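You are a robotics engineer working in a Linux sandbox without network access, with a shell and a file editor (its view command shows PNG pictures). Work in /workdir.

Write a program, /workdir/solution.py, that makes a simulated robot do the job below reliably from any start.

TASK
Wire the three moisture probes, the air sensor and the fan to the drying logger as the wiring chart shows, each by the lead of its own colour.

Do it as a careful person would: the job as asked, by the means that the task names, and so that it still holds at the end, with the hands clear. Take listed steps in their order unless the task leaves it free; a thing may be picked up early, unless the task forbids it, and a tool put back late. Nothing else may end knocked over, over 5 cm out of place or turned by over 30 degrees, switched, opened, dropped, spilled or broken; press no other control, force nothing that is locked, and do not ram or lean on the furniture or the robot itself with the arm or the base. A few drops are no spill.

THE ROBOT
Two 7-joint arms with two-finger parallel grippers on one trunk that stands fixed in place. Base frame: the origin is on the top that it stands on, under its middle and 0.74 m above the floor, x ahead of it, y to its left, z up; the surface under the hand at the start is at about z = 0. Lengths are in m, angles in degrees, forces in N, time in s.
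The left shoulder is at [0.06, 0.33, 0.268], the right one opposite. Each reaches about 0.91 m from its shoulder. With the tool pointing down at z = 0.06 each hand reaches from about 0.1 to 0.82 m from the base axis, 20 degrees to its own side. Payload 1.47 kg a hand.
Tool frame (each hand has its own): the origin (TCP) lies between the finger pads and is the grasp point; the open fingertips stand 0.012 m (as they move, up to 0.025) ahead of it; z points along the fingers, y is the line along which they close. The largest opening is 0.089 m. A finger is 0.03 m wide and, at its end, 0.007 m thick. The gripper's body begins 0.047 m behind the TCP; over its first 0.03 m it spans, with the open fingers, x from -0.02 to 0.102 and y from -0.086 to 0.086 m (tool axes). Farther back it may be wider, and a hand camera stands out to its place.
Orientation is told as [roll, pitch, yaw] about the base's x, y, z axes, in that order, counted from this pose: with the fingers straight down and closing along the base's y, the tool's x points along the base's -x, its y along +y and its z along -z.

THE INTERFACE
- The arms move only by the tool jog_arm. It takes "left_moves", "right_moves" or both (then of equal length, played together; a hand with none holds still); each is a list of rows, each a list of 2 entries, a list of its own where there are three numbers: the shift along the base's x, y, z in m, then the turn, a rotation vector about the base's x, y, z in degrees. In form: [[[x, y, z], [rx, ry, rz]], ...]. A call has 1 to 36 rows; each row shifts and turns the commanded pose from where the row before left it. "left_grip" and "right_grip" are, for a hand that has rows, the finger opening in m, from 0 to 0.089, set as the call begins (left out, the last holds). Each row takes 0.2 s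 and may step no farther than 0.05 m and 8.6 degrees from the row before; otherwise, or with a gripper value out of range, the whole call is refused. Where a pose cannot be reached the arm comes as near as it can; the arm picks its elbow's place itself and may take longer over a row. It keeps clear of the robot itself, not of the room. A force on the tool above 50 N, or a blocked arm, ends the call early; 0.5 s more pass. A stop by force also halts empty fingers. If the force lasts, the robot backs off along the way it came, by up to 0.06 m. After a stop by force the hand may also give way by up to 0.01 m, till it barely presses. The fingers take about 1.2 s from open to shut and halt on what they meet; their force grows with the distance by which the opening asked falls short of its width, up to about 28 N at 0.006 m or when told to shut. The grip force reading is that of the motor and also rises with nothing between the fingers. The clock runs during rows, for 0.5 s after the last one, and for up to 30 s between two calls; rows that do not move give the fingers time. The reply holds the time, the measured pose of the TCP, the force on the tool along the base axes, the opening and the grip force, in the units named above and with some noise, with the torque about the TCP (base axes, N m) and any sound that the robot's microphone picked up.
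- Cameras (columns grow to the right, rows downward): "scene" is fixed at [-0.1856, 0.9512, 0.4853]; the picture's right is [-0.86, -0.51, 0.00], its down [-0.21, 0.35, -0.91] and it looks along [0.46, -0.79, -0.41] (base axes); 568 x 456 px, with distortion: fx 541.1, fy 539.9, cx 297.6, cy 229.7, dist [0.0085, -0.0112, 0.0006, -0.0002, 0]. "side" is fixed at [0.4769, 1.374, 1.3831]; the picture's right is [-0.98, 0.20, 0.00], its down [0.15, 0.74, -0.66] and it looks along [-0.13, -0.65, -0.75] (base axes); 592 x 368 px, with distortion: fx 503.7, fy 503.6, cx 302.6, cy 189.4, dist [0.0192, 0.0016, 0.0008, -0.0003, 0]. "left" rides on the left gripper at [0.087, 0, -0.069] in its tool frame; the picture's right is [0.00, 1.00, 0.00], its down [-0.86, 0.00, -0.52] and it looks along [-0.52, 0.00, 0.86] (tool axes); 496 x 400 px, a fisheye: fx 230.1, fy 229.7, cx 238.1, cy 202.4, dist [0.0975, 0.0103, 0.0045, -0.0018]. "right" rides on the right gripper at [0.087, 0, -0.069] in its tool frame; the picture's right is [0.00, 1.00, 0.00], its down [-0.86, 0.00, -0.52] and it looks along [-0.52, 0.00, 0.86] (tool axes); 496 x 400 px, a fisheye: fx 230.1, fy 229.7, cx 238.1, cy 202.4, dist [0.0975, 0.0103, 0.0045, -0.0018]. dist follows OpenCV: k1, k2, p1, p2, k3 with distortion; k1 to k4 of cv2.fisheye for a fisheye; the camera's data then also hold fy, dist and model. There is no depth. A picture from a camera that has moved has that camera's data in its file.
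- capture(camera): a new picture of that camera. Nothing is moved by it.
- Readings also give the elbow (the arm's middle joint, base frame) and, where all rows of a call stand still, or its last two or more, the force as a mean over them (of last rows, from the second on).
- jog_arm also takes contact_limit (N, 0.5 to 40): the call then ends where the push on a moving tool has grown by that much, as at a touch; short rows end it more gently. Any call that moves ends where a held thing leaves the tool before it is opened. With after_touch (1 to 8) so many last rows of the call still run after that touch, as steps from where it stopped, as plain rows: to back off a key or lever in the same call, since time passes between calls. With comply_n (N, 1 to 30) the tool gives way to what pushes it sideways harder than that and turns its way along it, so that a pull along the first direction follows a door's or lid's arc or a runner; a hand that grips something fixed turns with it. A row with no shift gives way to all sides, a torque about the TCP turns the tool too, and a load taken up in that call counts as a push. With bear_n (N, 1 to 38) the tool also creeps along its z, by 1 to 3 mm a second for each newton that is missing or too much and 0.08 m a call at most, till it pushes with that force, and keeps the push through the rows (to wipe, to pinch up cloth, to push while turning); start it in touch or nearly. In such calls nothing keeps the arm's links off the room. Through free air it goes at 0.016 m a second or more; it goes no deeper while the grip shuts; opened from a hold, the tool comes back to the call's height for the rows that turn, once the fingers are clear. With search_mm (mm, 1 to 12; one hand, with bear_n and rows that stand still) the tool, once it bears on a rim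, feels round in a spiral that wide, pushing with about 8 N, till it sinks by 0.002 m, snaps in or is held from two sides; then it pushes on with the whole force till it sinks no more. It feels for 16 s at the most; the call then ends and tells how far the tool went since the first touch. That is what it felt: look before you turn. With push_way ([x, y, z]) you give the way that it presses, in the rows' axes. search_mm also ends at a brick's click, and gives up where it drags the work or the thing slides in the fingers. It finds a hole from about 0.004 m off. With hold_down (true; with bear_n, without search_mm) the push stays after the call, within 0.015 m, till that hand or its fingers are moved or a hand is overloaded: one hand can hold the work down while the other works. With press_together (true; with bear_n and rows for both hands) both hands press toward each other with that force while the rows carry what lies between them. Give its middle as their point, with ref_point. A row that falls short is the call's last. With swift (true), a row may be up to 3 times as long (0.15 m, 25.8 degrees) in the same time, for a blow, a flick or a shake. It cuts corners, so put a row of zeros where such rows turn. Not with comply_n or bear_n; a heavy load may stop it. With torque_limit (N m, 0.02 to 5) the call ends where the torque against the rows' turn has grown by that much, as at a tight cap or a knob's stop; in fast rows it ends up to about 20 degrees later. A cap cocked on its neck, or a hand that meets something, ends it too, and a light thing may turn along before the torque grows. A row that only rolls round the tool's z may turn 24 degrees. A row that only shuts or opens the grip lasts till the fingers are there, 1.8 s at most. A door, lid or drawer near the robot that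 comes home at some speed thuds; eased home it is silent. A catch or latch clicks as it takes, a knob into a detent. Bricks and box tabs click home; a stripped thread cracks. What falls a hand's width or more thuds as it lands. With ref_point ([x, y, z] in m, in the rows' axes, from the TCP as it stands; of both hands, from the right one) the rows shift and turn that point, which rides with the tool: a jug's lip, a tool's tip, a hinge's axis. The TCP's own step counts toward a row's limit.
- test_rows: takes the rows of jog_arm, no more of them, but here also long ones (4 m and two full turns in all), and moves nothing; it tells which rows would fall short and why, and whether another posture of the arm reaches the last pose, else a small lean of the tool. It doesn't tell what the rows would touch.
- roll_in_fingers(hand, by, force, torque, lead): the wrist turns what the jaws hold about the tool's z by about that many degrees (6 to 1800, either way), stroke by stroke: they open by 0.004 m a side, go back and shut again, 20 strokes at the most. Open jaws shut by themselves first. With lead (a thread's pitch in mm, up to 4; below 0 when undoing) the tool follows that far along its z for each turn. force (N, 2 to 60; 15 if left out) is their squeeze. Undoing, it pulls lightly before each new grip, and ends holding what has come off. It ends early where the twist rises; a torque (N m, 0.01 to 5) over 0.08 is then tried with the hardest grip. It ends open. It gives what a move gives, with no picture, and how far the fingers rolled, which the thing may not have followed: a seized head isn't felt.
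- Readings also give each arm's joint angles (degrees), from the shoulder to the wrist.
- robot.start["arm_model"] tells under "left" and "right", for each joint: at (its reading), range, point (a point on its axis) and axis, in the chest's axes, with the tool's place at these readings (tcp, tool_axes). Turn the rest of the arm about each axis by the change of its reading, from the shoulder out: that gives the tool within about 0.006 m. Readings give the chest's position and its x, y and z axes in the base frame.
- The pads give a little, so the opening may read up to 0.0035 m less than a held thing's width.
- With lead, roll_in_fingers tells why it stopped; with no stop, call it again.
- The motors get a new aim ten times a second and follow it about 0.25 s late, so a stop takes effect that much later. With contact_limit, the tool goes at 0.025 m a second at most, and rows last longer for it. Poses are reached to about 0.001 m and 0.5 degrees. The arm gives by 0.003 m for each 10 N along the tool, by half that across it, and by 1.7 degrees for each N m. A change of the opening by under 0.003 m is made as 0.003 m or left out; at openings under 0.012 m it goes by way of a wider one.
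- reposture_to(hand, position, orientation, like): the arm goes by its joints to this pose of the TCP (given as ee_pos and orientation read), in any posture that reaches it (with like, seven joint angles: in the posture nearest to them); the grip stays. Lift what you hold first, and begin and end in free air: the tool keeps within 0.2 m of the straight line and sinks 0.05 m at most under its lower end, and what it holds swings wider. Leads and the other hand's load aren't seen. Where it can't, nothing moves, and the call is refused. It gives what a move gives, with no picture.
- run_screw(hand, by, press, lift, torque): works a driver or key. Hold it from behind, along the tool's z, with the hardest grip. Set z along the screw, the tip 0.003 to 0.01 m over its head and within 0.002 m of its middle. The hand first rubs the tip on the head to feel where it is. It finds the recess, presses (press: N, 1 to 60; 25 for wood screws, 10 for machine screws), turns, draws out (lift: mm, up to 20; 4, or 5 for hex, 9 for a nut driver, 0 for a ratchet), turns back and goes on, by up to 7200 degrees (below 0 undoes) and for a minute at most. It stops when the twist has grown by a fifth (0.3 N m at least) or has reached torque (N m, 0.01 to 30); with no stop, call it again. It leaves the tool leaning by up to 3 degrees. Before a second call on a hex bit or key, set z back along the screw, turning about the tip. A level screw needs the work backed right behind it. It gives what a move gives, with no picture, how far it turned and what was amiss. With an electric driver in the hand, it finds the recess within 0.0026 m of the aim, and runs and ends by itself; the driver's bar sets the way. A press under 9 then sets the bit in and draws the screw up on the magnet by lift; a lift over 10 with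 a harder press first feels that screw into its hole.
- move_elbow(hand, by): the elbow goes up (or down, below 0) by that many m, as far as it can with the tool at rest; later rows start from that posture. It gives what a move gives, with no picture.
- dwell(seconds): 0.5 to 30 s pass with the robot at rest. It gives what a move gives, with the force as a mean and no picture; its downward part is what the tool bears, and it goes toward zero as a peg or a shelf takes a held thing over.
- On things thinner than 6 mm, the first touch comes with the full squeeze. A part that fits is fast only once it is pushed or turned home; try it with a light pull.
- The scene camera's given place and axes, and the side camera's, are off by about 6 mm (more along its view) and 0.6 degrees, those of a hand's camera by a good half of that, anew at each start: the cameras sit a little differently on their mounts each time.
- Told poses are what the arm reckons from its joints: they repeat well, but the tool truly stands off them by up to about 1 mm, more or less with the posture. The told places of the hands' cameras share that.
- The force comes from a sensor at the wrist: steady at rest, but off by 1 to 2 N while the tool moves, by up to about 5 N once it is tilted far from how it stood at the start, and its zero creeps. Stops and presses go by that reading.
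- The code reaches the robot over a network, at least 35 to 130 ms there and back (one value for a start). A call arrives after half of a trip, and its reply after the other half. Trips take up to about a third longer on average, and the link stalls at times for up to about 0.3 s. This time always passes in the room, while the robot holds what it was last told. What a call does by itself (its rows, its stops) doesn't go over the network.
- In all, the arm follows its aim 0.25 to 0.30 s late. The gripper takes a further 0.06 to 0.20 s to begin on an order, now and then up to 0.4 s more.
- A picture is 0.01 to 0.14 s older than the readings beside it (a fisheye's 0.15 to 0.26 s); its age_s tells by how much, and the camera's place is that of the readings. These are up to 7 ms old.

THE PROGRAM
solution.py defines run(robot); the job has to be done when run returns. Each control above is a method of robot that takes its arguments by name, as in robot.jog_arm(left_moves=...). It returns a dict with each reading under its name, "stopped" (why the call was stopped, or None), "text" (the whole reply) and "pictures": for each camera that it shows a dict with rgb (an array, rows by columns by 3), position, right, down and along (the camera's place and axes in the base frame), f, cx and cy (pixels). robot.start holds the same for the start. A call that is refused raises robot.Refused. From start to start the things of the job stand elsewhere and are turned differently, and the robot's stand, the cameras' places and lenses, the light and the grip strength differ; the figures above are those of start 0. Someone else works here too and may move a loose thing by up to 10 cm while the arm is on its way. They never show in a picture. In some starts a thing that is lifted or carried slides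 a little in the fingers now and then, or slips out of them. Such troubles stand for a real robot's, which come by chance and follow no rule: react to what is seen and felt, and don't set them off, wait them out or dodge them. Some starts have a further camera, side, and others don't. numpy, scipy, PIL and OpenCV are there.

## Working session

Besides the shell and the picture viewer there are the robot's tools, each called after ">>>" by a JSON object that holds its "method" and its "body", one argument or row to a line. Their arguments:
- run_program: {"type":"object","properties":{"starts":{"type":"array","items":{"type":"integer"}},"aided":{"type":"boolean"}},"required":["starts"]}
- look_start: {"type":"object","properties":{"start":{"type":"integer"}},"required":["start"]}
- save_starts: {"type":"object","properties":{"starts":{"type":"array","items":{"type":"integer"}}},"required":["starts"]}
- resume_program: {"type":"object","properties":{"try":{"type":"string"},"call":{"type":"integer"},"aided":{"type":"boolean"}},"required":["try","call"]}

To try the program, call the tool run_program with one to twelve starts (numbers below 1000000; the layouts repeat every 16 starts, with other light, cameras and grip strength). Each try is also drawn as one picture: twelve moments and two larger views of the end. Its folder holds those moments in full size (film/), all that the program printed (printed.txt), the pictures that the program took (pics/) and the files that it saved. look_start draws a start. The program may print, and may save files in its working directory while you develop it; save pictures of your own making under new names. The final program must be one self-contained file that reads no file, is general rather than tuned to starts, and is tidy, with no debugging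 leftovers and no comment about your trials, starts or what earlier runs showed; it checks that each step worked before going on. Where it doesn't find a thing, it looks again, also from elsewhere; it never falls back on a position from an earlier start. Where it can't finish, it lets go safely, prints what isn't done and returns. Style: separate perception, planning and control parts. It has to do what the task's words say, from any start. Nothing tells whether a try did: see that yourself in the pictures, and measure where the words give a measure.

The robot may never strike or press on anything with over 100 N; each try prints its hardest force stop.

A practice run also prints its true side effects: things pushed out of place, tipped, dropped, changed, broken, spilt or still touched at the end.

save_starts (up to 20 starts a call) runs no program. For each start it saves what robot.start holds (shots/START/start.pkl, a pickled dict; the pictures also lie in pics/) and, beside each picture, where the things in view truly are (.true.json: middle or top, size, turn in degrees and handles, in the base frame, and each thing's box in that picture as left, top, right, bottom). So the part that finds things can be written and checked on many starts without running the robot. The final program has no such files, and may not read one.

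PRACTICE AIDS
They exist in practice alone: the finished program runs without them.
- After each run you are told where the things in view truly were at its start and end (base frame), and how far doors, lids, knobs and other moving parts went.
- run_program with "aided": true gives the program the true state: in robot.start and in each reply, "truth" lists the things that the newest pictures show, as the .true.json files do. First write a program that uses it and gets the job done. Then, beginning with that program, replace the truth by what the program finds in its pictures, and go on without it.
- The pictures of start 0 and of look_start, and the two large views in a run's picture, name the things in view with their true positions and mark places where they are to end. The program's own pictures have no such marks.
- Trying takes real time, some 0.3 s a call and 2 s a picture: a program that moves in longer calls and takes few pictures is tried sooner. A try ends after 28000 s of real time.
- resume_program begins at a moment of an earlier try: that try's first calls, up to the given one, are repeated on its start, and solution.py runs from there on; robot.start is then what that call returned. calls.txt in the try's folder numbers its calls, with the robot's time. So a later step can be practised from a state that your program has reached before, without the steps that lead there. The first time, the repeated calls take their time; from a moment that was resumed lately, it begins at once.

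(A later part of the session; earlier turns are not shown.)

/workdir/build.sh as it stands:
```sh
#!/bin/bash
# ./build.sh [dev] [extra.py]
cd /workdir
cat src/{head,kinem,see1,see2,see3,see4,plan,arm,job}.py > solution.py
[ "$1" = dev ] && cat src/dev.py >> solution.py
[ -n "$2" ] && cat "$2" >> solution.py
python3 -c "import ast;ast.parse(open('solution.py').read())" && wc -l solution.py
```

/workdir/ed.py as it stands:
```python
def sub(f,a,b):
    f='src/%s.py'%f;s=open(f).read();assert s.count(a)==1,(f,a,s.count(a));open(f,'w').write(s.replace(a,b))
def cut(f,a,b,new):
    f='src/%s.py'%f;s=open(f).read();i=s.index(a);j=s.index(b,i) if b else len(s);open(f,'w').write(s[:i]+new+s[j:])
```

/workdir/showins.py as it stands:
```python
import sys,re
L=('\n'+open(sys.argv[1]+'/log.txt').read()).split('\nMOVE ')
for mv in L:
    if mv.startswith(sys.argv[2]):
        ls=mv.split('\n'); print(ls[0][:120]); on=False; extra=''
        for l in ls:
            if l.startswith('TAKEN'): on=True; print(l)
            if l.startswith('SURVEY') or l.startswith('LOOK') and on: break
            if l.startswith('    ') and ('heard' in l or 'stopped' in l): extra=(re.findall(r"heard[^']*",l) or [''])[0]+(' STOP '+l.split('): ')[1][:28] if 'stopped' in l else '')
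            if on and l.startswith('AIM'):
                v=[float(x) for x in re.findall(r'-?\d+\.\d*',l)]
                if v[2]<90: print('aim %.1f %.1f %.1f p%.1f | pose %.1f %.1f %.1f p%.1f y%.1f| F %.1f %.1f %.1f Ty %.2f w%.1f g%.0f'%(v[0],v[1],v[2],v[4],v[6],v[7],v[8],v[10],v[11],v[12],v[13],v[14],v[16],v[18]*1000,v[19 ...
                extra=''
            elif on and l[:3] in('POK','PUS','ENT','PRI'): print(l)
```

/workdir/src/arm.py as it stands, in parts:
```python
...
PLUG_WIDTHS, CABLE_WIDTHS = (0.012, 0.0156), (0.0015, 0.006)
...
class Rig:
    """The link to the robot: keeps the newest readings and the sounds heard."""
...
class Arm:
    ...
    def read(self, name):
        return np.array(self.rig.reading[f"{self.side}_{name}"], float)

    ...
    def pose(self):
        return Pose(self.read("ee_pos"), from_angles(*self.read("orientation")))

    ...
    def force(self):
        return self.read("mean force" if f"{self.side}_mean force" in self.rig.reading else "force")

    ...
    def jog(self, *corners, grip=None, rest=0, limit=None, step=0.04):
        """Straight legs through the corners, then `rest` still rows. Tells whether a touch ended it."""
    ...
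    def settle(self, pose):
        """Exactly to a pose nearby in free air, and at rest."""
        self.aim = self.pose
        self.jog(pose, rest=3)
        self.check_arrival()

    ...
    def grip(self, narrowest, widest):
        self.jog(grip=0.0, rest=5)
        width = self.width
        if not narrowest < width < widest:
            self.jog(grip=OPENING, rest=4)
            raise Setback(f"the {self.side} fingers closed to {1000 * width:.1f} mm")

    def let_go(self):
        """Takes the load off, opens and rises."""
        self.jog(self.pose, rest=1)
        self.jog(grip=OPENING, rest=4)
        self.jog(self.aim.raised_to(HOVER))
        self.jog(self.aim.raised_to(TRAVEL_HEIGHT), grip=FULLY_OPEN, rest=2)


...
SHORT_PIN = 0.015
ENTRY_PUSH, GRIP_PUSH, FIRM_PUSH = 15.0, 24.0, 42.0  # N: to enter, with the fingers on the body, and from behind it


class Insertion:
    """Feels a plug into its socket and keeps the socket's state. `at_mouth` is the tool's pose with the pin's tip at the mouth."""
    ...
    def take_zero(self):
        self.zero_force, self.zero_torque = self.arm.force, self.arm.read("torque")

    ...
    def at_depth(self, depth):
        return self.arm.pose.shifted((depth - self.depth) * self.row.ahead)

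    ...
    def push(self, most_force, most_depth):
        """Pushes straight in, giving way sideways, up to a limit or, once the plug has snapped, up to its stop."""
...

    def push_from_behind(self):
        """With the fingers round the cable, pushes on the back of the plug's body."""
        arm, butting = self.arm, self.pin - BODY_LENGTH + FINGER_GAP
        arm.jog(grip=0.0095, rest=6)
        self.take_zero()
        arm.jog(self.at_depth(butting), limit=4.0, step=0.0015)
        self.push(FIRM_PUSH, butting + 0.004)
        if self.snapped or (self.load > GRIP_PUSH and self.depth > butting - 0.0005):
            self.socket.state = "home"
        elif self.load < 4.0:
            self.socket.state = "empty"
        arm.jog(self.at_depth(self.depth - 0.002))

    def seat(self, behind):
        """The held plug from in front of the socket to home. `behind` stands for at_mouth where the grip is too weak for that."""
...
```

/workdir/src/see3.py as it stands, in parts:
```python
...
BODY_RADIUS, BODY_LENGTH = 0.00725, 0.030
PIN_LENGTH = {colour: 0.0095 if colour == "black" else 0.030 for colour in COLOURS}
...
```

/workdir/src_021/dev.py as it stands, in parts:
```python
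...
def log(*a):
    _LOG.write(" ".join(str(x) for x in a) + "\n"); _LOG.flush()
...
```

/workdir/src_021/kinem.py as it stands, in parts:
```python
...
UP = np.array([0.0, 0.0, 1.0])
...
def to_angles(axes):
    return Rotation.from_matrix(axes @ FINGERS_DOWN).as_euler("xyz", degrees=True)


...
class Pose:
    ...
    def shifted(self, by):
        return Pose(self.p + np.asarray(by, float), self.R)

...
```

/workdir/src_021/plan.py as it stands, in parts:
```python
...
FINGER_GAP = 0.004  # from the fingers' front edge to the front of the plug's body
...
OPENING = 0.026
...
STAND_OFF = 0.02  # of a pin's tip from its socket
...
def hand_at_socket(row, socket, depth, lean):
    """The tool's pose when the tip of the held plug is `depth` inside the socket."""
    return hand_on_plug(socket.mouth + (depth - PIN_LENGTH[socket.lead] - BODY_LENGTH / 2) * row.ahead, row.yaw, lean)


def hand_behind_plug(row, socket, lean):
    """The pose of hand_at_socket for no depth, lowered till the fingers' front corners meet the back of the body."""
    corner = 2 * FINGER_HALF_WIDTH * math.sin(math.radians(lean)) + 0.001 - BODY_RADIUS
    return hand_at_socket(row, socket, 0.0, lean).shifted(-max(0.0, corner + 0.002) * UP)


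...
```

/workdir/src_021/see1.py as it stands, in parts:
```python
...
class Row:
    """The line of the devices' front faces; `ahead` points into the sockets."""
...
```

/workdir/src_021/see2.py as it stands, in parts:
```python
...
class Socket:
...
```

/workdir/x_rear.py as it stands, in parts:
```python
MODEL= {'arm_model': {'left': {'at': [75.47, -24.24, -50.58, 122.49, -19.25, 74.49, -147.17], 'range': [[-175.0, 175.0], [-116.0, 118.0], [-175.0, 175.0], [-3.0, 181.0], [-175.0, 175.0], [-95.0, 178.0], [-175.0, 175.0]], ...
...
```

```bash
cd /workdir && grep -n "^PRINT\|^MOVE\|^PUSHED\|Traceback\|Setback" runs/037_start1023/log.txt | cut -c1-330; python3 showins.py runs/037_start1023 "" | cut -c1-130 | head -190
```

```text
1:MOVE 0 0.0055
43:PUSHED black False (24.0, 0.012) 12.5 [-21.7  -0.7  -0.3]
134:PUSHED black True (42.0, -0.012499999999999997) -16.1 [-39.   -1.1   1.7]
135:PRINT rear end True 0.4 39.0
140:PRINT truth [{'name': 'black lead', 'centre': [0.293, -0.211, 0.015], 'corners': [[0.254, -0.107, 0.013], [0.251, -0.316, 0.01], [0.362, -0.32, 0.044], [0.362, -0.088, 0.045]], 'top_z': 0.045}, {'name': 'black plug', 'centre': [0.385, -0.088, 0.045], 'size': [0.014, 0.014, 0.05], 'yaw': -90.0, 'tilt': 90, 'foot_top_z': [0.03
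147:MOVE 1 0.0055
305:PUSHED black False (24.0, 0.012) 11.1 [ 0.2 -0.2  0.1]
322:PUSHED black False (42.0, -0.012499999999999997) -12.4 [-0.1  0.1  0.1]
323:PRINT rear end False 4.1 0.1
328:PRINT truth [{'name': 'black lead', 'centre': [0.286, -0.199, 0.009], 'corners': [[0.229, -0.283, 0.002], [0.342, -0.31, 0.007], [0.362, -0.088, 0.045], [0.258, -0.102, 0.014]], 'top_z': 0.045}, {'name': 'black plug', 'centre': [0.385, -0.088, 0.045], 'size': [0.014, 0.014, 0.05], 'yaw': -90.0, 'tilt': 90, 'foot_top_z': [0.0
335:Traceback (most recent call last):
340:    raise Setback(f"the {self.side} fingers closed to {1000 * width:.1f} mm")
341:<run_path>.Setback: the right fingers closed to 0.0 mm

0 0.0055
TAKEN
aim 343.5 -319.6 67.9 p-22.0 | pose 343.3 -319.8 67.7 p-22.2 y-0.2| F 0.9 -0.8 0.1 Ty 0.13 w14.4 g28 
aim 358.5 -319.6 67.9 p-22.0 | pose 358.9 -319.7 68.3 p-22.3 y0.3| F 0.4 -0.8 0.6 Ty 0.04 w14.4 g28 
aim 367.3 -319.6 67.9 p-22.0 | pose 366.6 -319.7 67.3 p-22.0 y0.3| F -2.7 0.1 1.0 Ty 0.12 w14.4 g28 
aim 367.3 -319.6 67.9 p-22.0 | pose 366.6 -319.7 67.3 p-22.0 y0.3| F -2.9 0.2 1.0 Ty 0.07 w14.4 g28 
aim 369.3 -319.1 68.0 p-22.0 | pose 367.0 -319.2 67.5 p-21.9 y0.2| F -3.9 -1.5 0.0 Ty 0.12 w14.4 g28 
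aim 371.3 -319.3 67.7 p-22.2 | pose 367.8 -318.9 67.1 p-21.9 y-0.1| F -7.2 -0.0 2.0 Ty 0.14 w14.4 g28 
POKED black False (15.0, 0.0038) 4.3 [-7.6  0.7  1.4]
ENTERED black 4.3
aim 371.3 -319.3 67.7 p-22.2 | pose 367.8 -318.9 67.1 p-21.9 y-0.1| F -7.2 -0.1 1.9 Ty 0.12 w14.4 g28 
aim 373.2 -319.1 68.1 p-22.3 | pose 368.0 -318.8 67.1 p-21.6 y-0.3| F -10.3 -1.5 2.7 Ty 0.20 w14.4 g28 
aim 373.1 -319.4 68.7 p-22.5 | pose 368.3 -318.9 67.4 p-21.6 y-0.2| F -7.3 -0.5 -0.3 Ty 0.16 w14.4 g28 
aim 375.0 -319.4 68.2 p-22.8 | pose 369.2 -319.1 66.6 p-22.2 y-0.2| F -10.6 -0.6 1.4 Ty 0.21 w14.4 g28 
aim 377.0 -319.4 68.5 p-22.7 | pose 369.6 -319.1 66.4 p-22.0 y-0.2| F -12.6 -1.3 1.3 Ty 0.29 w14.4 g28 
aim 379.0 -319.7 69.0 p-22.7 | pose 370.0 -319.5 66.2 p-21.7 y0.2| F -12.7 -2.0 -0.0 Ty 0.41 w14.4 g28 
aim 381.0 -320.0 69.1 p-22.8 | pose 370.5 -319.4 66.2 p-21.4 y-0.1| F -15.8 -0.7 0.6 Ty 0.40 w14.4 g28 
aim 382.9 -319.9 69.3 p-23.1 | pose 371.2 -319.3 66.2 p-21.3 y-0.3| F -17.4 -1.8 -0.3 Ty 0.47 w14.4 g28 
aim 384.8 -320.3 69.2 p-23.4 | pose 371.8 -319.4 65.4 p-21.3 y-0.2| F -19.9 -0.7 -0.2 Ty 0.51 w14.4 g28 
aim 386.1 -320.2 70.0 p-23.7 | pose 372.5 -319.1 65.4 p-21.6 y0.1| F -20.5 -1.2 -0.8 Ty 0.52 w14.4 g28 
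aim 387.3 -320.3 70.6 p-23.9 | pose 374.4 -319.4 66.4 p-21.9 y0.1| F -20.1 -0.3 0.0 Ty 0.57 w14.4 g27 
aim 388.8 -320.1 70.6 p-23.8 | pose 374.7 -319.4 66.4 p-21.9 y-0.0| F -21.2 -1.0 0.5 Ty 0.51 w14.4 g28 
aim 389.9 -320.1 70.8 p-23.8 | pose 376.0 -319.3 66.6 p-22.0 y-0.1| F -21.3 -1.4 0.3 Ty 0.60 w14.4 g28 
PUSHED black False (24.0, 0.012) 12.5 [-21.7  -0.7  -0.3]
aim 376.0 -319.3 66.6 p-22.0 | pose 375.9 -319.2 66.7 p-22.2 y0.1| F -1.9 -0.9 3.6 Ty 0.13 w14.4 g28 
aim 376.0 -319.3 66.6 p-22.0 | pose 375.9 -319.2 66.7 p-22.1 y0.1| F 0.4 -0.7 0.6 Ty 0.08 w26.1 g0 
aim 333.5 -319.6 60.7 p-22.0 | pose 333.7 -319.8 60.3 p-22.0 y-0.1| F 0.8 -0.8 0.7 Ty 0.15 w26.1 g0 
aim 333.5 -319.6 60.7 p-22.0 | pose 334.0 -319.7 60.7 p-22.1 y0.2| F 0.3 -0.5 1.0 Ty 0.14 w6.0 g0 
aim 343.4 -319.3 59.7 p-22.0 | pose 343.4 -319.3 59.7 p-22.0 y0.2| F -0.6 -0.8 0.9 Ty 0.12 w6.0 g0  STOP the force on the tool cha
aim 343.4 -319.3 59.7 p-22.0 | pose 343.3 -319.3 59.7 p-22.0 y0.2| F -0.4 -0.9 0.5 Ty 0.14 w6.0 g0 
aim 345.4 -319.4 59.5 p-22.1 | pose 343.6 -319.5 59.6 p-21.8 y0.2| F -3.8 -0.7 1.8 Ty 0.14 w6.0 g0 
aim 347.4 -319.5 59.6 p-22.2 | pose 343.7 -319.4 59.5 p-21.8 y0.1| F -6.6 -1.8 1.2 Ty 0.13 w6.0 g0 
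aim 349.3 -319.9 59.4 p-22.4 | pose 343.8 -319.4 59.0 p-22.1 y0.4| F -8.9 -0.9 2.1 Ty 0.18 w6.0 g0 
aim 351.3 -319.9 60.1 p-22.4 | pose 344.0 -319.8 58.1 p-21.9 y0.4| F -12.1 -0.4 1.9 Ty 0.25 w6.0 g0 
aim 353.3 -319.6 61.5 p-22.4 | pose 344.1 -319.5 58.4 p-21.5 y0.0| F -13.4 -1.5 -1.0 Ty 0.35 w6.0 g0 
aim 353.2 -320.0 61.1 p-22.8 | pose 344.0 -319.7 58.2 p-21.8 y0.1| F -14.7 -0.4 1.2 Ty 0.40 w6.0 g0 
aim 355.2 -319.9 62.2 p-22.8 | pose 344.2 -319.7 58.3 p-21.5 y0.0| F -16.8 -1.2 0.8 Ty 0.41 w6.0 g0 
aim 357.2 -320.1 62.9 p-23.0 | pose 344.3 -319.7 58.4 p-21.2 y-0.0| F -19.2 -1.0 0.1 Ty 0.44 w6.0 g0 
aim 359.1 -320.2 63.0 p-23.4 | pose 344.2 -319.5 58.3 p-21.5 y0.0| F -23.0 -0.8 0.9 Ty 0.50 w6.0 g0 
aim 361.0 -320.4 63.7 p-23.6 | pose 344.3 -319.4 58.3 p-21.3 y0.0| F -23.8 -1.5 -0.7 Ty 0.56 w6.0 g0 
aim 360.9 -320.8 63.6 p-24.0 | pose 344.3 -319.8 58.2 p-21.5 y0.2| F -24.8 -0.0 -0.2 Ty 0.55 w6.0 g0 
aim 362.9 -320.5 64.0 p-24.2 | pose 344.3 -319.6 58.0 p-21.7 y0.0| F -28.4 -1.0 1.4 Ty 0.59 w6.0 g0 
aim 364.9 -320.7 65.3 p-24.2 | pose 344.4 -319.6 58.3 p-21.3 y0.1| F -30.0 -1.1 -1.1 Ty 0.61 w6.0 g0 
aim 364.8 -321.0 65.1 p-24.6 | pose 344.3 -319.8 58.1 p-21.7 y0.4| F -31.6 -1.2 1.4 Ty 0.62 w6.0 g0 
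aim 366.8 -321.1 66.3 p-24.6 | pose 344.4 -319.6 58.4 p-21.7 y0.1| F -33.3 -1.9 -1.1 Ty 0.68 w6.0 g0 
aim 366.7 -321.6 66.2 p-24.8 | pose 344.4 -319.7 58.4 p-21.7 y0.2| F -34.5 -0.4 1.0 Ty 0.66 w6.0 g0 
aim 368.7 -321.6 66.9 p-24.9 | pose 344.4 -319.7 58.6 p-21.5 y0.2| F -35.1 -1.1 -0.5 Ty 0.72 w6.0 g0 
aim 368.7 -321.7 66.8 p-25.1 | pose 344.4 -319.9 58.6 p-21.7 y0.1| F -36.0 1.0 0.0 Ty 0.73 w6.0 g0 
aim 368.7 -321.0 66.9 p-25.2 | pose 344.4 -319.8 58.6 p-21.8 y0.0| F -37.4 -1.9 1.0 Ty 0.73 w6.0 g0 
aim 370.2 -321.6 67.6 p-25.2 | pose 344.5 -319.8 58.5 p-21.7 y-0.0| F -38.1 -0.8 2.6 Ty 0.73 w6.0 g0 
aim 370.2 -321.7 69.0 p-25.1 | pose 344.3 -319.7 60.3 p-21.7 y0.2| F -36.9 -0.8 0.3 Ty 0.79 w6.0 g0 
aim 371.9 -321.7 68.6 p-25.1 | pose 344.3 -319.7 60.4 p-21.6 y0.3| F -38.3 -0.0 3.2 Ty 0.76 w6.0 g0 
aim 371.9 -321.4 69.5 p-25.1 | pose 348.0 -319.6 63.6 p-22.2 y0.2| F -36.6 -0.9 5.3 Ty 0.65 w6.3 g0 heard: snap
aim 372.0 -321.6 71.2 p-24.9 | pose 348.1 -319.6 64.4 p-22.0 y0.2| F -36.9 0.5 4.3 Ty 0.68 w6.3 g0 
aim 372.0 -321.1 72.4 p-24.9 | pose 348.1 -319.5 64.5 p-21.9 y0.0| F -36.1 -1.2 2.2 Ty 0.73 w6.3 g0 
aim 373.9 -321.5 72.7 p-25.0 | pose 348.2 -319.5 64.6 p-21.7 y0.0| F -37.5 -0.8 1.8 Ty 0.73 w6.3 g0 
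aim 375.3 -321.6 72.7 p-25.3 | pose 348.3 -319.6 64.6 p-21.6 y0.1| F -38.5 -0.0 3.4 Ty 0.70 w6.3 g1 
aim 375.2 -321.4 73.2 p-25.6 | pose 348.1 -319.4 64.4 p-22.2 y-0.1| F -38.8 -1.7 3.3 Ty 0.73 w6.3 g1 
aim 375.2 -322.0 74.1 p-25.6 | pose 348.1 -319.7 64.4 p-22.1 y0.2| F -37.7 0.4 2.3 Ty 0.78 w6.3 g0 
aim 375.2 -321.5 74.6 p-25.5 | pose 348.1 -319.6 64.5 p-22.1 y0.1| F -36.2 -1.1 -0.4 Ty 0.80 w6.3 g0 
aim 377.1 -321.6 74.0 p-25.7 | pose 348.1 -319.5 64.5 p-22.0 y0.0| F -39.1 -1.1 4.4 Ty 0.77 w6.3 g0 
aim 377.1 -321.9 75.3 p-25.6 | pose 348.1 -319.5 64.5 p-22.0 y0.0| F -37.5 -1.5 2.1 Ty 0.80 w6.3 g0 
aim 378.6 -322.3 75.7 p-25.6 | pose 348.2 -319.5 64.6 p-21.8 y0.0| F -37.0 -0.2 1.4 Ty 0.81 w6.3 g0 
aim 380.3 -322.2 75.7 p-25.7 | pose 348.2 -319.6 64.6 p-21.7 y0.1| F -37.8 1.0 3.0 Ty 0.78 w6.3 g1 
aim 380.2 -321.5 76.3 p-25.9 | pose 348.2 -319.4 64.6 p-21.7 y-0.1| F -38.6 -1.7 3.8 Ty 0.77 w6.3 g0 
aim 380.2 -322.1 77.1 p-26.0 | pose 348.3 -319.6 64.6 p-21.6 y0.2| F -37.4 0.1 1.8 Ty 0.76 w6.3 g1 
aim 381.6 -321.7 77.1 p-26.3 | pose 348.1 -319.6 64.5 p-22.0 y0.0| F -39.1 -0.4 3.8 Ty 0.69 w6.3 g1 
aim 381.6 -321.6 78.0 p-26.4 | pose 348.1 -319.6 64.5 p-22.0 y0.0| F -37.8 -0.6 1.7 Ty 0.74 w6.3 g0 
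aim 347.4 -319.6 64.4 p-21.9 | pose 347.4 -319.6 64.4 p-21.9 y-0.1| F -38.8 -1.7 2.7 Ty 0.04 w6.0 g0  STOP the arm was blocked (ha
PUSHED black True (42.0, -0.012499999999999997) -16.1 [-39.   -1.1   1.7]
PRINT rear end True 0.4 39.0
aim 345.4 -319.6 64.4 p-21.9 | pose 346.2 -319.5 64.6 p-22.4 y-0.1| F 0.1 -0.5 1.3 Ty 0.09 w6.0 g0 
aim 345.4 -319.6 64.4 p-21.9 | pose 345.9 -319.2 64.6 p-22.4 y-0.1| F 0.5 -1.2 1.2 Ty 0.15 w26.1 g0 
PRINT truth [{'name': 'black lead', 'centre': [0.293, -0.211, 0.015], 'corners': [[0.254, -0.107, 0.013], [0.251, -0.316, 0.01], [
aim 374.0 -319.6 67.6 p-22.0 | pose 374.2 -319.4 67.7 p-22.4 y-0.1| F 0.3 -1.0 1.1 Ty 0.11 w26.1 g0 
aim 374.0 -319.6 67.6 p-22.0 | pose 374.2 -319.4 67.6 p-22.4 y-0.1| F 0.2 -0.8 1.2 Ty 0.08 w14.4 g27 
aim 343.5 -319.6 67.6 p-22.0 | pose 344.0 -319.6 67.4 p-22.4 y-0.1| F 0.3 -0.9 1.0 Ty 0.14 w14.1 g28 heard: pop
1 0.0055
TAKEN
aim 343.5 -319.6 67.6 p-22.0 | pose 344.1 -319.6 67.4 p-22.4 y-0.1| F 0.3 -0.9 1.2 Ty 0.09 w14.1 g28 
aim 358.5 -319.6 67.6 p-22.0 | pose 358.3 -319.2 67.5 p-22.4 y-0.1| F 0.3 -1.0 0.9 Ty 0.10 w14.1 g28 
aim 360.8 -319.3 67.3 p-22.4 | pose 360.8 -319.3 67.3 p-22.4 y-0.1| F -0.5 -1.0 0.7 Ty 0.05 w14.1 g28  STOP the force on the tool 
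aim 360.8 -319.3 67.3 p-22.4 | pose 360.8 -319.3 67.3 p-22.4 y-0.1| F -0.3 -0.7 1.0 Ty 0.08 w14.1 g28 
aim 362.9 -319.2 67.4 p-22.2 | pose 361.1 -319.0 67.4 p-21.8 y0.0| F -3.8 -0.7 1.8 Ty 0.10 w14.1 g28 
aim 364.8 -319.0 67.6 p-22.4 | pose 361.2 -319.0 67.6 p-21.6 y-0.0| F -4.7 -1.6 1.0 Ty 0.14 w14.1 g28 
aim 366.7 -319.2 67.4 p-22.7 | pose 361.1 -318.9 66.8 p-21.5 y0.1| F -8.3 -1.1 2.3 Ty 0.18 w14.1 g28 
aim 368.5 -319.1 67.7 p-23.1 | pose 361.1 -318.8 66.6 p-21.5 y0.1| F -10.1 -1.8 0.7 Ty 0.32 w14.1 g28 
aim 370.1 -319.4 67.6 p-23.3 | pose 361.2 -318.8 65.8 p-21.7 y-0.0| F -13.8 -1.0 2.0 Ty 0.31 w14.1 g28 
aim 370.7 -319.4 68.8 p-23.5 | pose 361.3 -318.9 65.9 p-21.6 y0.1| F -14.1 0.1 0.9 Ty 0.37 w14.1 g28 
aim 371.3 -318.8 69.5 p-23.8 | pose 361.0 -318.5 66.5 p-21.7 y-0.2| F -14.3 -1.1 0.1 Ty 0.45 w14.1 g28 
aim 371.8 -318.9 69.4 p-23.9 | pose 361.0 -318.5 66.6 p-21.7 y-0.2| F -14.3 -1.2 0.2 Ty 0.41 w14.1 g28 
aim 372.4 -319.1 69.2 p-24.1 | pose 360.9 -318.5 66.2 p-22.0 y-0.1| F -16.7 -0.8 0.5 Ty 0.51 w14.1 g28 
POKED black False (15.0, 0.0038) -2.6 [-17.    0.2  -0.4]
aim 358.5 -318.5 66.2 p-22.0 | pose 358.4 -318.7 66.7 p-22.0 y0.0| F 0.3 -1.1 1.1 Ty 0.13 w14.1 g28 
aim 358.5 -319.6 69.6 p-22.0 | pose 358.5 -319.6 69.9 p-21.9 y0.0| F 0.5 -0.6 0.7 Ty 0.10 w14.1 g28 
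aim 362.5 -319.7 69.3 p-21.8 | pose 362.5 -319.7 69.3 p-21.8 y0.1| F -0.1 -1.0 0.6 Ty 0.13 w14.1 g28  STOP the force on the tool c
aim 362.5 -319.7 69.3 p-21.8 | pose 362.3 -319.7 70.1 p-21.7 y0.1| F -0.0 -0.5 0.2 Ty 0.14 w14.1 g28 
aim 364.4 -319.6 69.0 p-21.9 | pose 362.6 -319.5 70.0 p-21.6 y-0.1| F -3.2 -1.2 1.5 Ty 0.16 w14.1 g28 
aim 366.4 -319.9 69.2 p-22.1 | pose 362.8 -319.6 69.8 p-21.4 y0.0| F -5.8 -1.3 2.5 Ty 0.23 w14.1 g28 
aim 366.3 -320.1 69.7 p-22.4 | pose 362.9 -319.6 69.8 p-21.5 y0.0| F -4.8 -0.6 0.5 Ty 0.26 w14.1 g28 
aim 368.2 -320.1 69.5 p-22.6 | pose 363.3 -319.9 69.8 p-21.8 y0.4| F -8.0 -0.8 2.3 Ty 0.30 w14.1 g28 
aim 368.2 -320.0 70.0 p-22.6 | pose 363.4 -319.7 69.8 p-21.6 y0.0| F -8.8 0.2 2.5 Ty 0.27 w14.1 g28 
aim 368.1 -319.6 70.5 p-22.8 | pose 363.9 -319.5 70.2 p-21.7 y-0.1| F -6.7 -1.3 -0.3 Ty 0.30 w14.1 g28 
aim 370.0 -319.9 70.1 p-23.0 | pose 364.5 -319.4 70.2 p-22.0 y-0.1| F -9.0 -0.3 2.3 Ty 0.27 w14.1 g28 
aim 370.0 -319.8 70.6 p-23.0 | pose 364.5 -319.4 70.1 p-22.0 y-0.1| F -9.0 -0.3 2.2 Ty 0.23 w14.1 g28 
aim 370.0 -319.6 71.1 p-23.0 | pose 364.5 -319.5 70.4 p-21.9 y0.0| F -7.9 0.2 0.1 Ty 0.26 w14.1 g28 
aim 371.9 -319.3 70.8 p-23.2 | pose 364.7 -319.2 70.5 p-22.1 y0.1| F -10.6 -1.4 1.2 Ty 0.34 w14.1 g28 
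aim 373.4 -319.7 71.1 p-23.2 | pose 365.3 -319.2 70.5 p-21.9 y0.1| F -12.8 -0.6 2.0 Ty 0.41 w14.1 g28 
aim 374.3 -319.9 71.5 p-23.2 | pose 365.8 -319.6 70.6 p-21.6 y0.4| F -14.5 -1.6 2.5 Ty 0.40 w14.1 g28 
POKED black False (15.0, 0.0038) 2.3 [-15.   -1.    1.8]
aim 358.5 -319.6 70.6 p-21.6 | pose 358.9 -319.6 72.2 p-21.7 y0.4| F 0.3 -1.2 0.2 Ty 0.07 w14.1 g28 
aim 358.5 -319.6 65.6 p-22.0 | pose 359.0 -319.1 66.3 p-21.6 y-0.0| F 0.1 -0.6 1.0 Ty 0.07 w14.1 g28 
aim 361.8 -319.2 65.8 p-21.7 | pose 361.8 -319.2 65.8 p-21.7 y-0.1| F -1.1 -0.3 0.6 Ty 0.05 w14.1 g28  STOP the force on the tool 
aim 361.8 -319.2 65.8 p-21.7 | pose 361.8 -319.2 65.8 p-21.7 y-0.1| F -0.9 -0.7 0.9 Ty 0.12 w14.1 g28 
aim 363.8 -319.2 65.7 p-21.8 | pose 361.8 -319.7 65.5 p-21.6 y0.1| F -3.5 -0.4 0.5 Ty 0.20 w14.1 g28 
aim 365.7 -319.0 65.4 p-22.0 | pose 361.9 -319.7 65.6 p-21.4 y0.1| F -6.0 -0.8 1.5 Ty 0.16 w14.1 g27 
aim 367.6 -319.0 65.3 p-22.3 | pose 361.6 -319.2 64.6 p-21.6 y0.2| F -9.8 -1.8 2.6 Ty 0.24 w14.1 g28 
aim 367.5 -319.4 66.5 p-22.4 | pose 361.8 -319.0 65.7 p-21.6 y-0.1| F -8.5 0.0 0.7 Ty 0.33 w14.1 g28 
aim 369.5 -319.2 66.4 p-22.5 | pose 362.0 -319.1 65.4 p-21.3 y-0.1| F -12.2 -0.1 3.2 Ty 0.43 w14.1 g28 
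aim 369.5 -319.0 67.1 p-22.6 | pose 362.0 -319.1 65.4 p-21.3 y-0.1| F -12.4 -0.1 3.0 Ty 0.43 w14.1 g27 
aim 369.5 -318.9 67.8 p-22.6 | pose 362.1 -318.9 66.2 p-21.4 y-0.2| F -10.7 -1.5 1.3 Ty 0.43 w14.1 g28 
aim 371.0 -319.3 67.8 p-22.7 | pose 362.0 -319.0 66.1 p-21.5 y-0.1| F -13.9 -0.7 3.2 Ty 0.46 w14.1 g28 
aim 371.0 -319.4 68.6 p-22.7 | pose 362.2 -319.0 66.5 p-21.5 y-0.1| F -12.8 -0.3 1.5 Ty 0.47 w14.1 g28 
aim 372.0 -319.3 68.7 p-22.7 | pose 362.3 -319.0 66.7 p-21.4 y-0.2| F -14.0 -1.2 1.8 Ty 0.52 w14.1 g28 
aim 372.7 -319.5 69.0 p-22.8 | pose 362.4 -319.3 67.0 p-21.3 y0.2| F -15.2 -0.1 2.2 Ty 0.49 w14.1 g28 
POKED black False (15.0, 0.0038) -1.1 [-15.3   0.5   1.2]
aim 358.5 -319.3 67.0 p-21.3 | pose 358.8 -319.5 67.6 p-21.6 y0.3| F -0.2 -0.9 0.5 Ty 0.00 w14.1 g28 
aim 358.5 -319.6 71.6 p-22.0 | pose 358.7 -319.8 71.9 p-22.0 y0.3| F 0.5 -0.7 0.9 Ty 0.12 w14.1 g28 
aim 362.1 -320.4 71.8 p-22.0 | pose 362.1 -320.4 71.8 p-22.0 y0.3| F -0.7 -0.9 0.7 Ty 0.10 w14.1 g28  STOP the force on the tool c
aim 362.1 -320.4 71.8 p-22.0 | pose 362.1 -320.3 71.8 p-22.0 y0.3| F -0.3 -1.0 0.6 Ty 0.08 w14.1 g28 
aim 364.0 -320.5 71.6 p-22.1 | pose 362.1 -320.0 71.4 p-21.9 y-0.1| F -3.2 -0.7 0.7 Ty 0.18 w14.1 g28 
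aim 366.0 -320.6 71.5 p-22.2 | pose 362.2 -320.5 71.0 p-21.8 y0.3| F -5.8 -1.3 1.8 Ty 0.26 w14.1 g28 
aim 368.0 -320.7 72.1 p-22.3 | pose 362.4 -320.3 71.2 p-21.4 y-0.1| F -8.4 -0.9 1.5 Ty 0.39 w14.1 g28 
aim 369.9 -320.8 72.2 p-22.5 | pose 362.5 -320.2 71.4 p-21.2 y-0.2| F -9.9 -2.2 1.5 Ty 0.41 w14.1 g27 
aim 369.7 -321.5 72.2 p-22.8 | pose 362.3 -320.5 70.7 p-21.8 y0.2| F -11.1 -0.4 1.6 Ty 0.35 w14.1 g27 
aim 371.0 -321.3 72.9 p-23.0 | pose 362.4 -320.5 71.2 p-21.7 y0.1| F -11.9 -0.7 1.4 Ty 0.42 w14.1 g28 
aim 372.1 -321.2 73.1 p-23.1 | pose 362.5 -320.4 71.2 p-21.6 y0.0| F -14.4 -1.4 3.7 Ty 0.36 w14.1 g28 
aim 372.0 -321.4 74.0 p-23.4 | pose 362.6 -320.5 71.7 p-21.9 y0.2| F -13.6 -0.2 2.1 Ty 0.50 w14.1 g28 
aim 372.7 -321.1 74.5 p-23.4 | pose 362.7 -320.4 71.8 p-21.8 y0.1| F -14.4 -1.4 2.1 Ty 0.54 w14.1 g28 
aim 373.2 -321.4 74.9 p-23.4 | pose 362.8 -320.2 73.2 p-21.8 y-0.1| F -15.6 -0.2 3.6 Ty 0.48 w14.1 g28 
POKED black False (15.0, 0.0038) -0.7 [-16.1   0.5   2.7]
aim 358.5 -320.2 73.2 p-21.8 | pose 358.7 -319.3 73.9 p-22.1 y-0.1| F 0.4 -0.6 0.9 Ty 0.12 w14.1 g28 
aim 358.5 -317.6 68.6 p-22.0 | pose 358.7 -317.2 68.9 p-22.0 y-0.1| F 0.3 -0.9 1.2 Ty 0.12 w14.1 g28 
aim 363.1 -316.7 68.5 p-22.0 | pose 363.1 -316.7 68.5 p-22.0 y-0.1| F -0.5 -1.1 0.9 Ty 0.14 w14.1 g28  STOP the force on the tool 
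aim 363.1 -316.7 68.5 p-22.0 | pose 363.1 -316.7 68.5 p-22.0 y-0.1| F -0.2 -0.8 1.1 Ty 0.16 w14.1 g27 
aim 365.1 -316.7 68.5 p-22.0 | pose 363.3 -317.0 68.1 p-21.6 y-0.1| F -3.1 -0.2 1.5 Ty 0.19 w14.1 g28 
aim 367.0 -316.5 68.5 p-22.2 | pose 363.3 -317.0 68.1 p-21.6 y-0.2| F -5.8 -0.9 1.5 Ty 0.31 w14.1 g28 
aim 369.0 -316.5 68.5 p-22.3 | pose 363.5 -316.9 68.3 p-21.4 y-0.1| F -9.0 -1.9 2.8 Ty 0.37 w14.1 g28 
aim 368.9 -316.9 69.0 p-22.4 | pose 363.4 -317.0 68.3 p-21.5 y0.0| F -9.8 -0.6 3.0 Ty 0.36 w14.1 g28 
aim 368.9 -316.9 69.6 p-22.5 | pose 363.6 -316.9 68.9 p-21.5 y0.0| F -9.1 -0.5 2.0 Ty 0.39 w14.1 g28 
aim 370.7 -316.7 69.8 p-22.7 | pose 363.4 -316.9 68.5 p-21.9 y0.0| F -10.9 -1.5 3.4 Ty 0.40 w14.1 g27 
aim 370.8 -317.0 70.6 p-22.6 | pose 363.5 -316.9 68.8 p-21.9 y0.0| F -10.1 -1.3 2.3 Ty 0.42 w14.1 g28 
aim 372.5 -317.1 71.0 p-22.5 | pose 364.5 -317.4 70.8 p-21.3 y0.2| F -13.2 -0.4 4.3 Ty 0.51 w14.1 g28 
aim 372.4 -316.9 72.1 p-22.6 | pose 364.7 -317.0 71.6 p-21.4 y0.2| F -12.0 -1.3 4.0 Ty 0.55 w14.1 g28 
aim 372.4 -317.0 73.1 p-22.5 | pose 365.0 -317.3 72.6 p-21.4 y0.1| F -11.8 -1.4 4.1 Ty 0.51 w14.1 g28 
aim 372.4 -317.2 74.1 p-22.6 | pose 372.3 -317.2 74.2 p-22.7 y0.1| F -0.1 -0.9 1.1 Ty 0.10 w6.0 g27 
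POKED black False (15.0, 0.0038) 8.8 [-0.4 -0.  -0.1]
ENTERED black 8.8
aim 372.4 -317.2 74.1 p-22.6 | pose 372.3 -317.2 74.2 p-22.7 y0.1| F 0.2 -1.0 0.9 Ty 0.06 w6.0 g26 
aim 374.6 -317.4 74.3 p-22.7 | pose 374.6 -317.4 74.3 p-22.7 y0.2| F 0.4 -1.0 1.2 Ty 0.13 w0.0 g23  STOP the held thing left the t
PUSHED black False (24.0, 0.012) 11.1 [ 0.2 -0.2  0.1]
aim 374.6 -317.4 74.3 p-22.7 | pose 374.6 -317.4 74.3 p-22.7 y0.1| F 0.3 -0.9 1.2 Ty 0.12 w0.0 g23 
aim 374.6 -317.4 74.3 p-22.7 | pose 374.6 -317.4 74.3 p-22.7 y0.1| F 0.4 -1.0 1.3 Ty 0.14 w26.1 g0 
aim 333.5 -319.6 60.7 p-22.0 | pose 333.3 -319.6 60.8 p-22.2 y0.2| F 0.2 -1.0 1.4 Ty 0.10 w26.1 g0 
aim 333.5 -319.6 60.7 p-22.0 | pose 333.2 -319.7 60.9 p-22.0 y-0.1| F 0.6 -0.9 1.4 Ty 0.21 w6.0 g0 
aim 347.0 -319.7 60.9 p-22.0 | pose 347.9 -319.7 60.5 p-22.1 y-0.1| F 0.6 -0.5 1.1 Ty 0.15 w6.0 g0 
aim 347.0 -319.7 60.9 p-22.0 | pose 347.6 -319.6 60.4 p-22.1 y-0.0| F 0.5 -0.7 1.3 Ty 0.15 w6.0 g0 
aim 349.0 -319.5 60.8 p-22.0 | pose 348.7 -319.2 60.2 p-22.1 y-0.0| F 0.3 -0.8 1.3 Ty 0.15 w6.0 g0 
aim 351.0 -319.4 60.8 p-22.1 | pose 351.1 -319.5 60.6 p-22.1 y-0.0| F 0.4 -0.8 1.5 Ty 0.15 w6.0 g0 
PUSHED black False (42.0, -0.012499999999999997) -12.4 [-0.1  0.1  0.1]
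PRINT rear end False 4.1 0.1
aim 349.1 -319.5 60.6 p-22.1 | pose 349.6 -319.1 60.6 p-22.1 y-0.0| F 0.7 -0.6 1.2 Ty 0.15 w6.0 g0 
aim 349.1 -319.5 60.6 p-22.1 | pose 349.6 -319.1 60.6 p-22.1 y-0.0| F 0.6 -0.8 1.2 Ty 0.16 w26.1 g0 
PRINT truth [{'name': 'black lead', 'centre': [0.286, -0.199, 0.009], 'corners': [[0.229, -0.283, 0.002], [0.342, -0.31, 0.007], [
aim 374.0 -319.6 67.6 p-22.0 | pose 374.4 -319.4 67.2 p-22.1 y-0.0| F 0.1 -1.1 1.1 Ty 0.09 w26.1 g0 
aim 374.0 -319.6 67.6 p-22.0 | pose 374.4 -319.5 67.2 p-22.1 y-0.0| F 0.1 -1.0 1.2 Ty 0.07 w0.0 g23 
aim 374.0 -319.6 67.6 p-22.0 | pose 374.3 -319.5 67.2 p-22.1 y-0.1| F 0.1 -1.0 1.2 Ty 0.10 w26.1 g0 
aim 374.3 -319.5 67.2 p-22.1 | pose 374.3 -319.5 67.2 p-22.1 y-0.1| F 0.0 -0.9 1.1 Ty 0.07 w26.1 g0 
aim 374.3 -319.5 67.2 p-22.1 | pose 374.3 -319.5 67.2 p-22.1 y-0.1| F 0.1 -1.0 1.1 Ty 0.05 w26.1 g0 
```

```bash
cd /workdir && grep "^PRINT truth" runs/037_start1023/log.txt | head -1 | cut -c300-700 && python3 - <<'EOF'
from ed import *
sub('arm', '''ENTRY_PUSH, GRIP_PUSH, FIRM_PUSH = 15.0, 24.0, 42.0  # N: to enter, with the fingers on the body, and from behind it
''', '''ENTRY_PUSH, GRIP_PUSH = 15.0, 24.0  # N with the fingers on the body: to enter, and the most that they hold
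FIRM_PUSH, HARDEST_PUSH = 34.0, 42.0  # N from behind the body
''')
sub('arm', '''    def push_from_behind(self):
        """With the fingers round the cable, pushes on the back of the plug's body."""
        arm, butting = self.arm, self.pin - BODY_LENGTH + FINGER_GAP
        arm.jog(grip=0.0095, rest=6)
        self.take_zero()
        arm.jog(self.at_depth(butting), limit=4.0, step=0.0015)
        self.push(FIRM_PUSH, butting + 0.004)
''', '''    def raise_back(self, most_depth):
        """A short pin that is half in droops and jams. Raises the plug's back under a firm push till it goes in."""
        arm, highest = self.arm, self.arm.pose.p[2] + 0.005
        self.push(FIRM_PUSH, most_depth)
        for _ in range(12):
            if self.snapped or self.load < GRIP_PUSH or arm.pose.p[2] > highest:
                return
            arm.jog(arm.aim.shifted(0.0007 * UP), rest=3)

    def push_from_behind(self):
        """With the fingers round the cable, pushes on the back of the plug's body."""
        arm, butting = self.arm, self.pin - BODY_LENGTH + FINGER_GAP
        arm.jog(grip=0.006, rest=6)
        self.take_zero()
        arm.jog(self.at_depth(butting), limit=4.0, step=0.0015)
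        if self.pin < SHORT_PIN and not self.snapped:
            self.raise_back(butting + 0.004)
        self.push(HARDEST_PUSH, butting + 0.004)
''')
EOF
grep -n "FIRM_PUSH\|HARDEST" src/*.py
head -1 x_rear.py > x_rear3.py
cat >> x_rear3.py <<'EOF'
_jog = Arm.jog
def _j(self, *a, **k):
    out = _jog(self, *a, **k); log("AIM", (self.aim.p * 1000).round(1), to_angles(self.aim.R).round(1), "POSE", (self.pose.p * 1000).round(1), to_angles(self.pose.R).round(1), "F", self.force.round(1), "T", self.read("torque"), self.width, self.read("finger_force")); return out
Arm.jog = _j
def run(robot):
    class R:
        Refused = robot.Refused
        start = {**robot.start, **MODEL}
        def __getattr__(s, k): return getattr(robot, k)
    rig = Rig(R()); arm = Arm(rig, "right"); arm.aim = arm.pose
    mouth = [0.4003, -0.3196, 0.0451]
    row = Row(np.array([mouth[0], 0.0, 0.0]), 0.0); socket = Socket(np.array(mouth), "black", None, "black")
    at_mouth = hand_at_socket(row, socket, 0.0, 22.0).shifted(0.0003 * UP)
    def truth():
        t = robot.capture(camera="right").get("truth", [])
        log("PRINT truth", [(x["centre"], x["yaw"], x["tilt"]) for x in t if x["name"] == "black plug"])
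    try:
        for k in range(5):
            log("MOVE", k); log("TAKEN")
            socket.state = "empty"
            arm.settle(at_mouth.shifted(-STAND_OFF * row.ahead))
            ins = Insertion(arm, row, socket, at_mouth)
            ins.seat(hand_behind_plug(row, socket, 22.0))
            log("PRINT state", socket.state, ins.snapped)
            arm.jog(grip=OPENING, rest=4)
            truth()
            if k == 4: break
            arm.jog(hand_at_socket(row, socket, PIN_LENGTH["black"] + 0.002, 22.0), limit=4.0, rest=3)
            arm.grip(*PLUG_WIDTHS)
            n = len(rig.sounds)
            for _ in range(20):
                arm.jog(Pose(arm.aim.p - 0.002 * row.ahead + 0.7 * (0.0676 - arm.pose.p[2]) * UP, arm.aim.R), rest=2)
                if len(rig.sounds) > n: break
            arm.jog(hand_at_socket(row, socket, -STAND_OFF, 22.0), step=0.002, rest=3)
            truth()
            at_mouth = hand_at_socket(row, socket, 0.0, 22.0)
    except Exception: log(traceback.format_exc())
    arm.let_go()
EOF
./build.sh dev x_rear3.py
```

```text
t': 90, 'foot_top_z': [0.038, 0.052]}, {'name': 'black plug', 'centre': [0.385, -0.32, 0.045], 'size': [0.014, 0.014, 0.05], 'yaw': -90.0, 'tilt': 91, 'foot_top_z': [0.037, 0.052]}]
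src/arm.py:208:FIRM_PUSH, HARDEST_PUSH = 34.0, 42.0  # N from behind the body
src/arm.py:268:                latched, most_force, most_depth = True, np.clip(self.load + 7.0, 20.0, FIRM_PUSH), self.depth + 0.0025
src/arm.py:294:        self.push(FIRM_PUSH, most_depth)
src/arm.py:308:        self.push(HARDEST_PUSH, butting + 0.004)
1731 solution.py
```

>>> {"method": "resume_program", "body": {
  "try": "runs/034_start1023",
  "call": 277,
  "aided": true
}}

```text
start 1023: the program ran to its end; ended at 1095 s after 342 calls; force stops 0; side effects: none; picture: runs/038_start1023/film.png
truly, at the start (base frame, m): blue lead middle [0.239, 0.385, 0.003]; blue plug middle [0.351, 0.423, 0.007], turned -104.0 degrees; blue plug middle [0.321, 0.3, 0.007], turned -104.0 degrees; white lead middle [0.2, 0.193, 0.003]; white plug middle [0.3, 0.257, 0.007], turned -90.0 degrees; white plug middle [0.301, 0.131, 0.007], turned -90.0 degrees; red lead middle [0.22, 0.035, 0.003]; red plug middle [0.332, 0.074, 0.007], turned -103.0 degrees; red plug middle [0.303, -0.049, 0.007], turned -103.0 degrees; black lead middle [0.261, -0.082, 0.003]; black plug middle [0.32, 0.02, 0.007], turned -68.0 degrees; black plug middle [0.366, -0.097, 0.007], turned -68.0 degrees; yellow lead middle [0.244, -0.391, 0.003]; yellow plug middle [0.346, -0.33, 0.007], turned -91.0 degrees; yellow plug middle [0.343, -0.456, 0.007], turned -91.0 degrees; wiring chart middle [0.627, -0.08, 0.169], turned -87.0 degrees
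truly, at the end (base frame, m): blue lead middle [0.222, 0.498, 0.003]; blue plug middle [0.329, 0.561, 0.007], turned -97.0 degrees; blue plug middle [0.308, 0.485, 0.007], turned -59.0 degrees; white lead middle [0.2, 0.193, 0.003]; white plug middle [0.3, 0.257, 0.007], turned -90.0 degrees; white plug middle [0.301, 0.131, 0.007], turned -90.0 degrees; red lead middle [0.22, 0.035, 0.003]; red plug middle [0.332, 0.074, 0.007], turned -103.0 degrees; red plug middle [0.303, -0.049, 0.007], turned -103.0 degrees; black lead middle [0.293, -0.213, 0.014]; black plug middle [0.385, -0.088, 0.045], turned -90.0 degrees; black plug middle [0.384, -0.32, 0.044], turned -90.0 degrees; yellow lead middle [0.244, -0.391, 0.003]; yellow plug middle [0.346, -0.33, 0.007], turned -91.0 degrees; yellow plug middle [0.343, -0.456, 0.007], turned -91.0 degrees; wiring chart middle [0.627, -0.08, 0.169], turned -87.0 degrees
```

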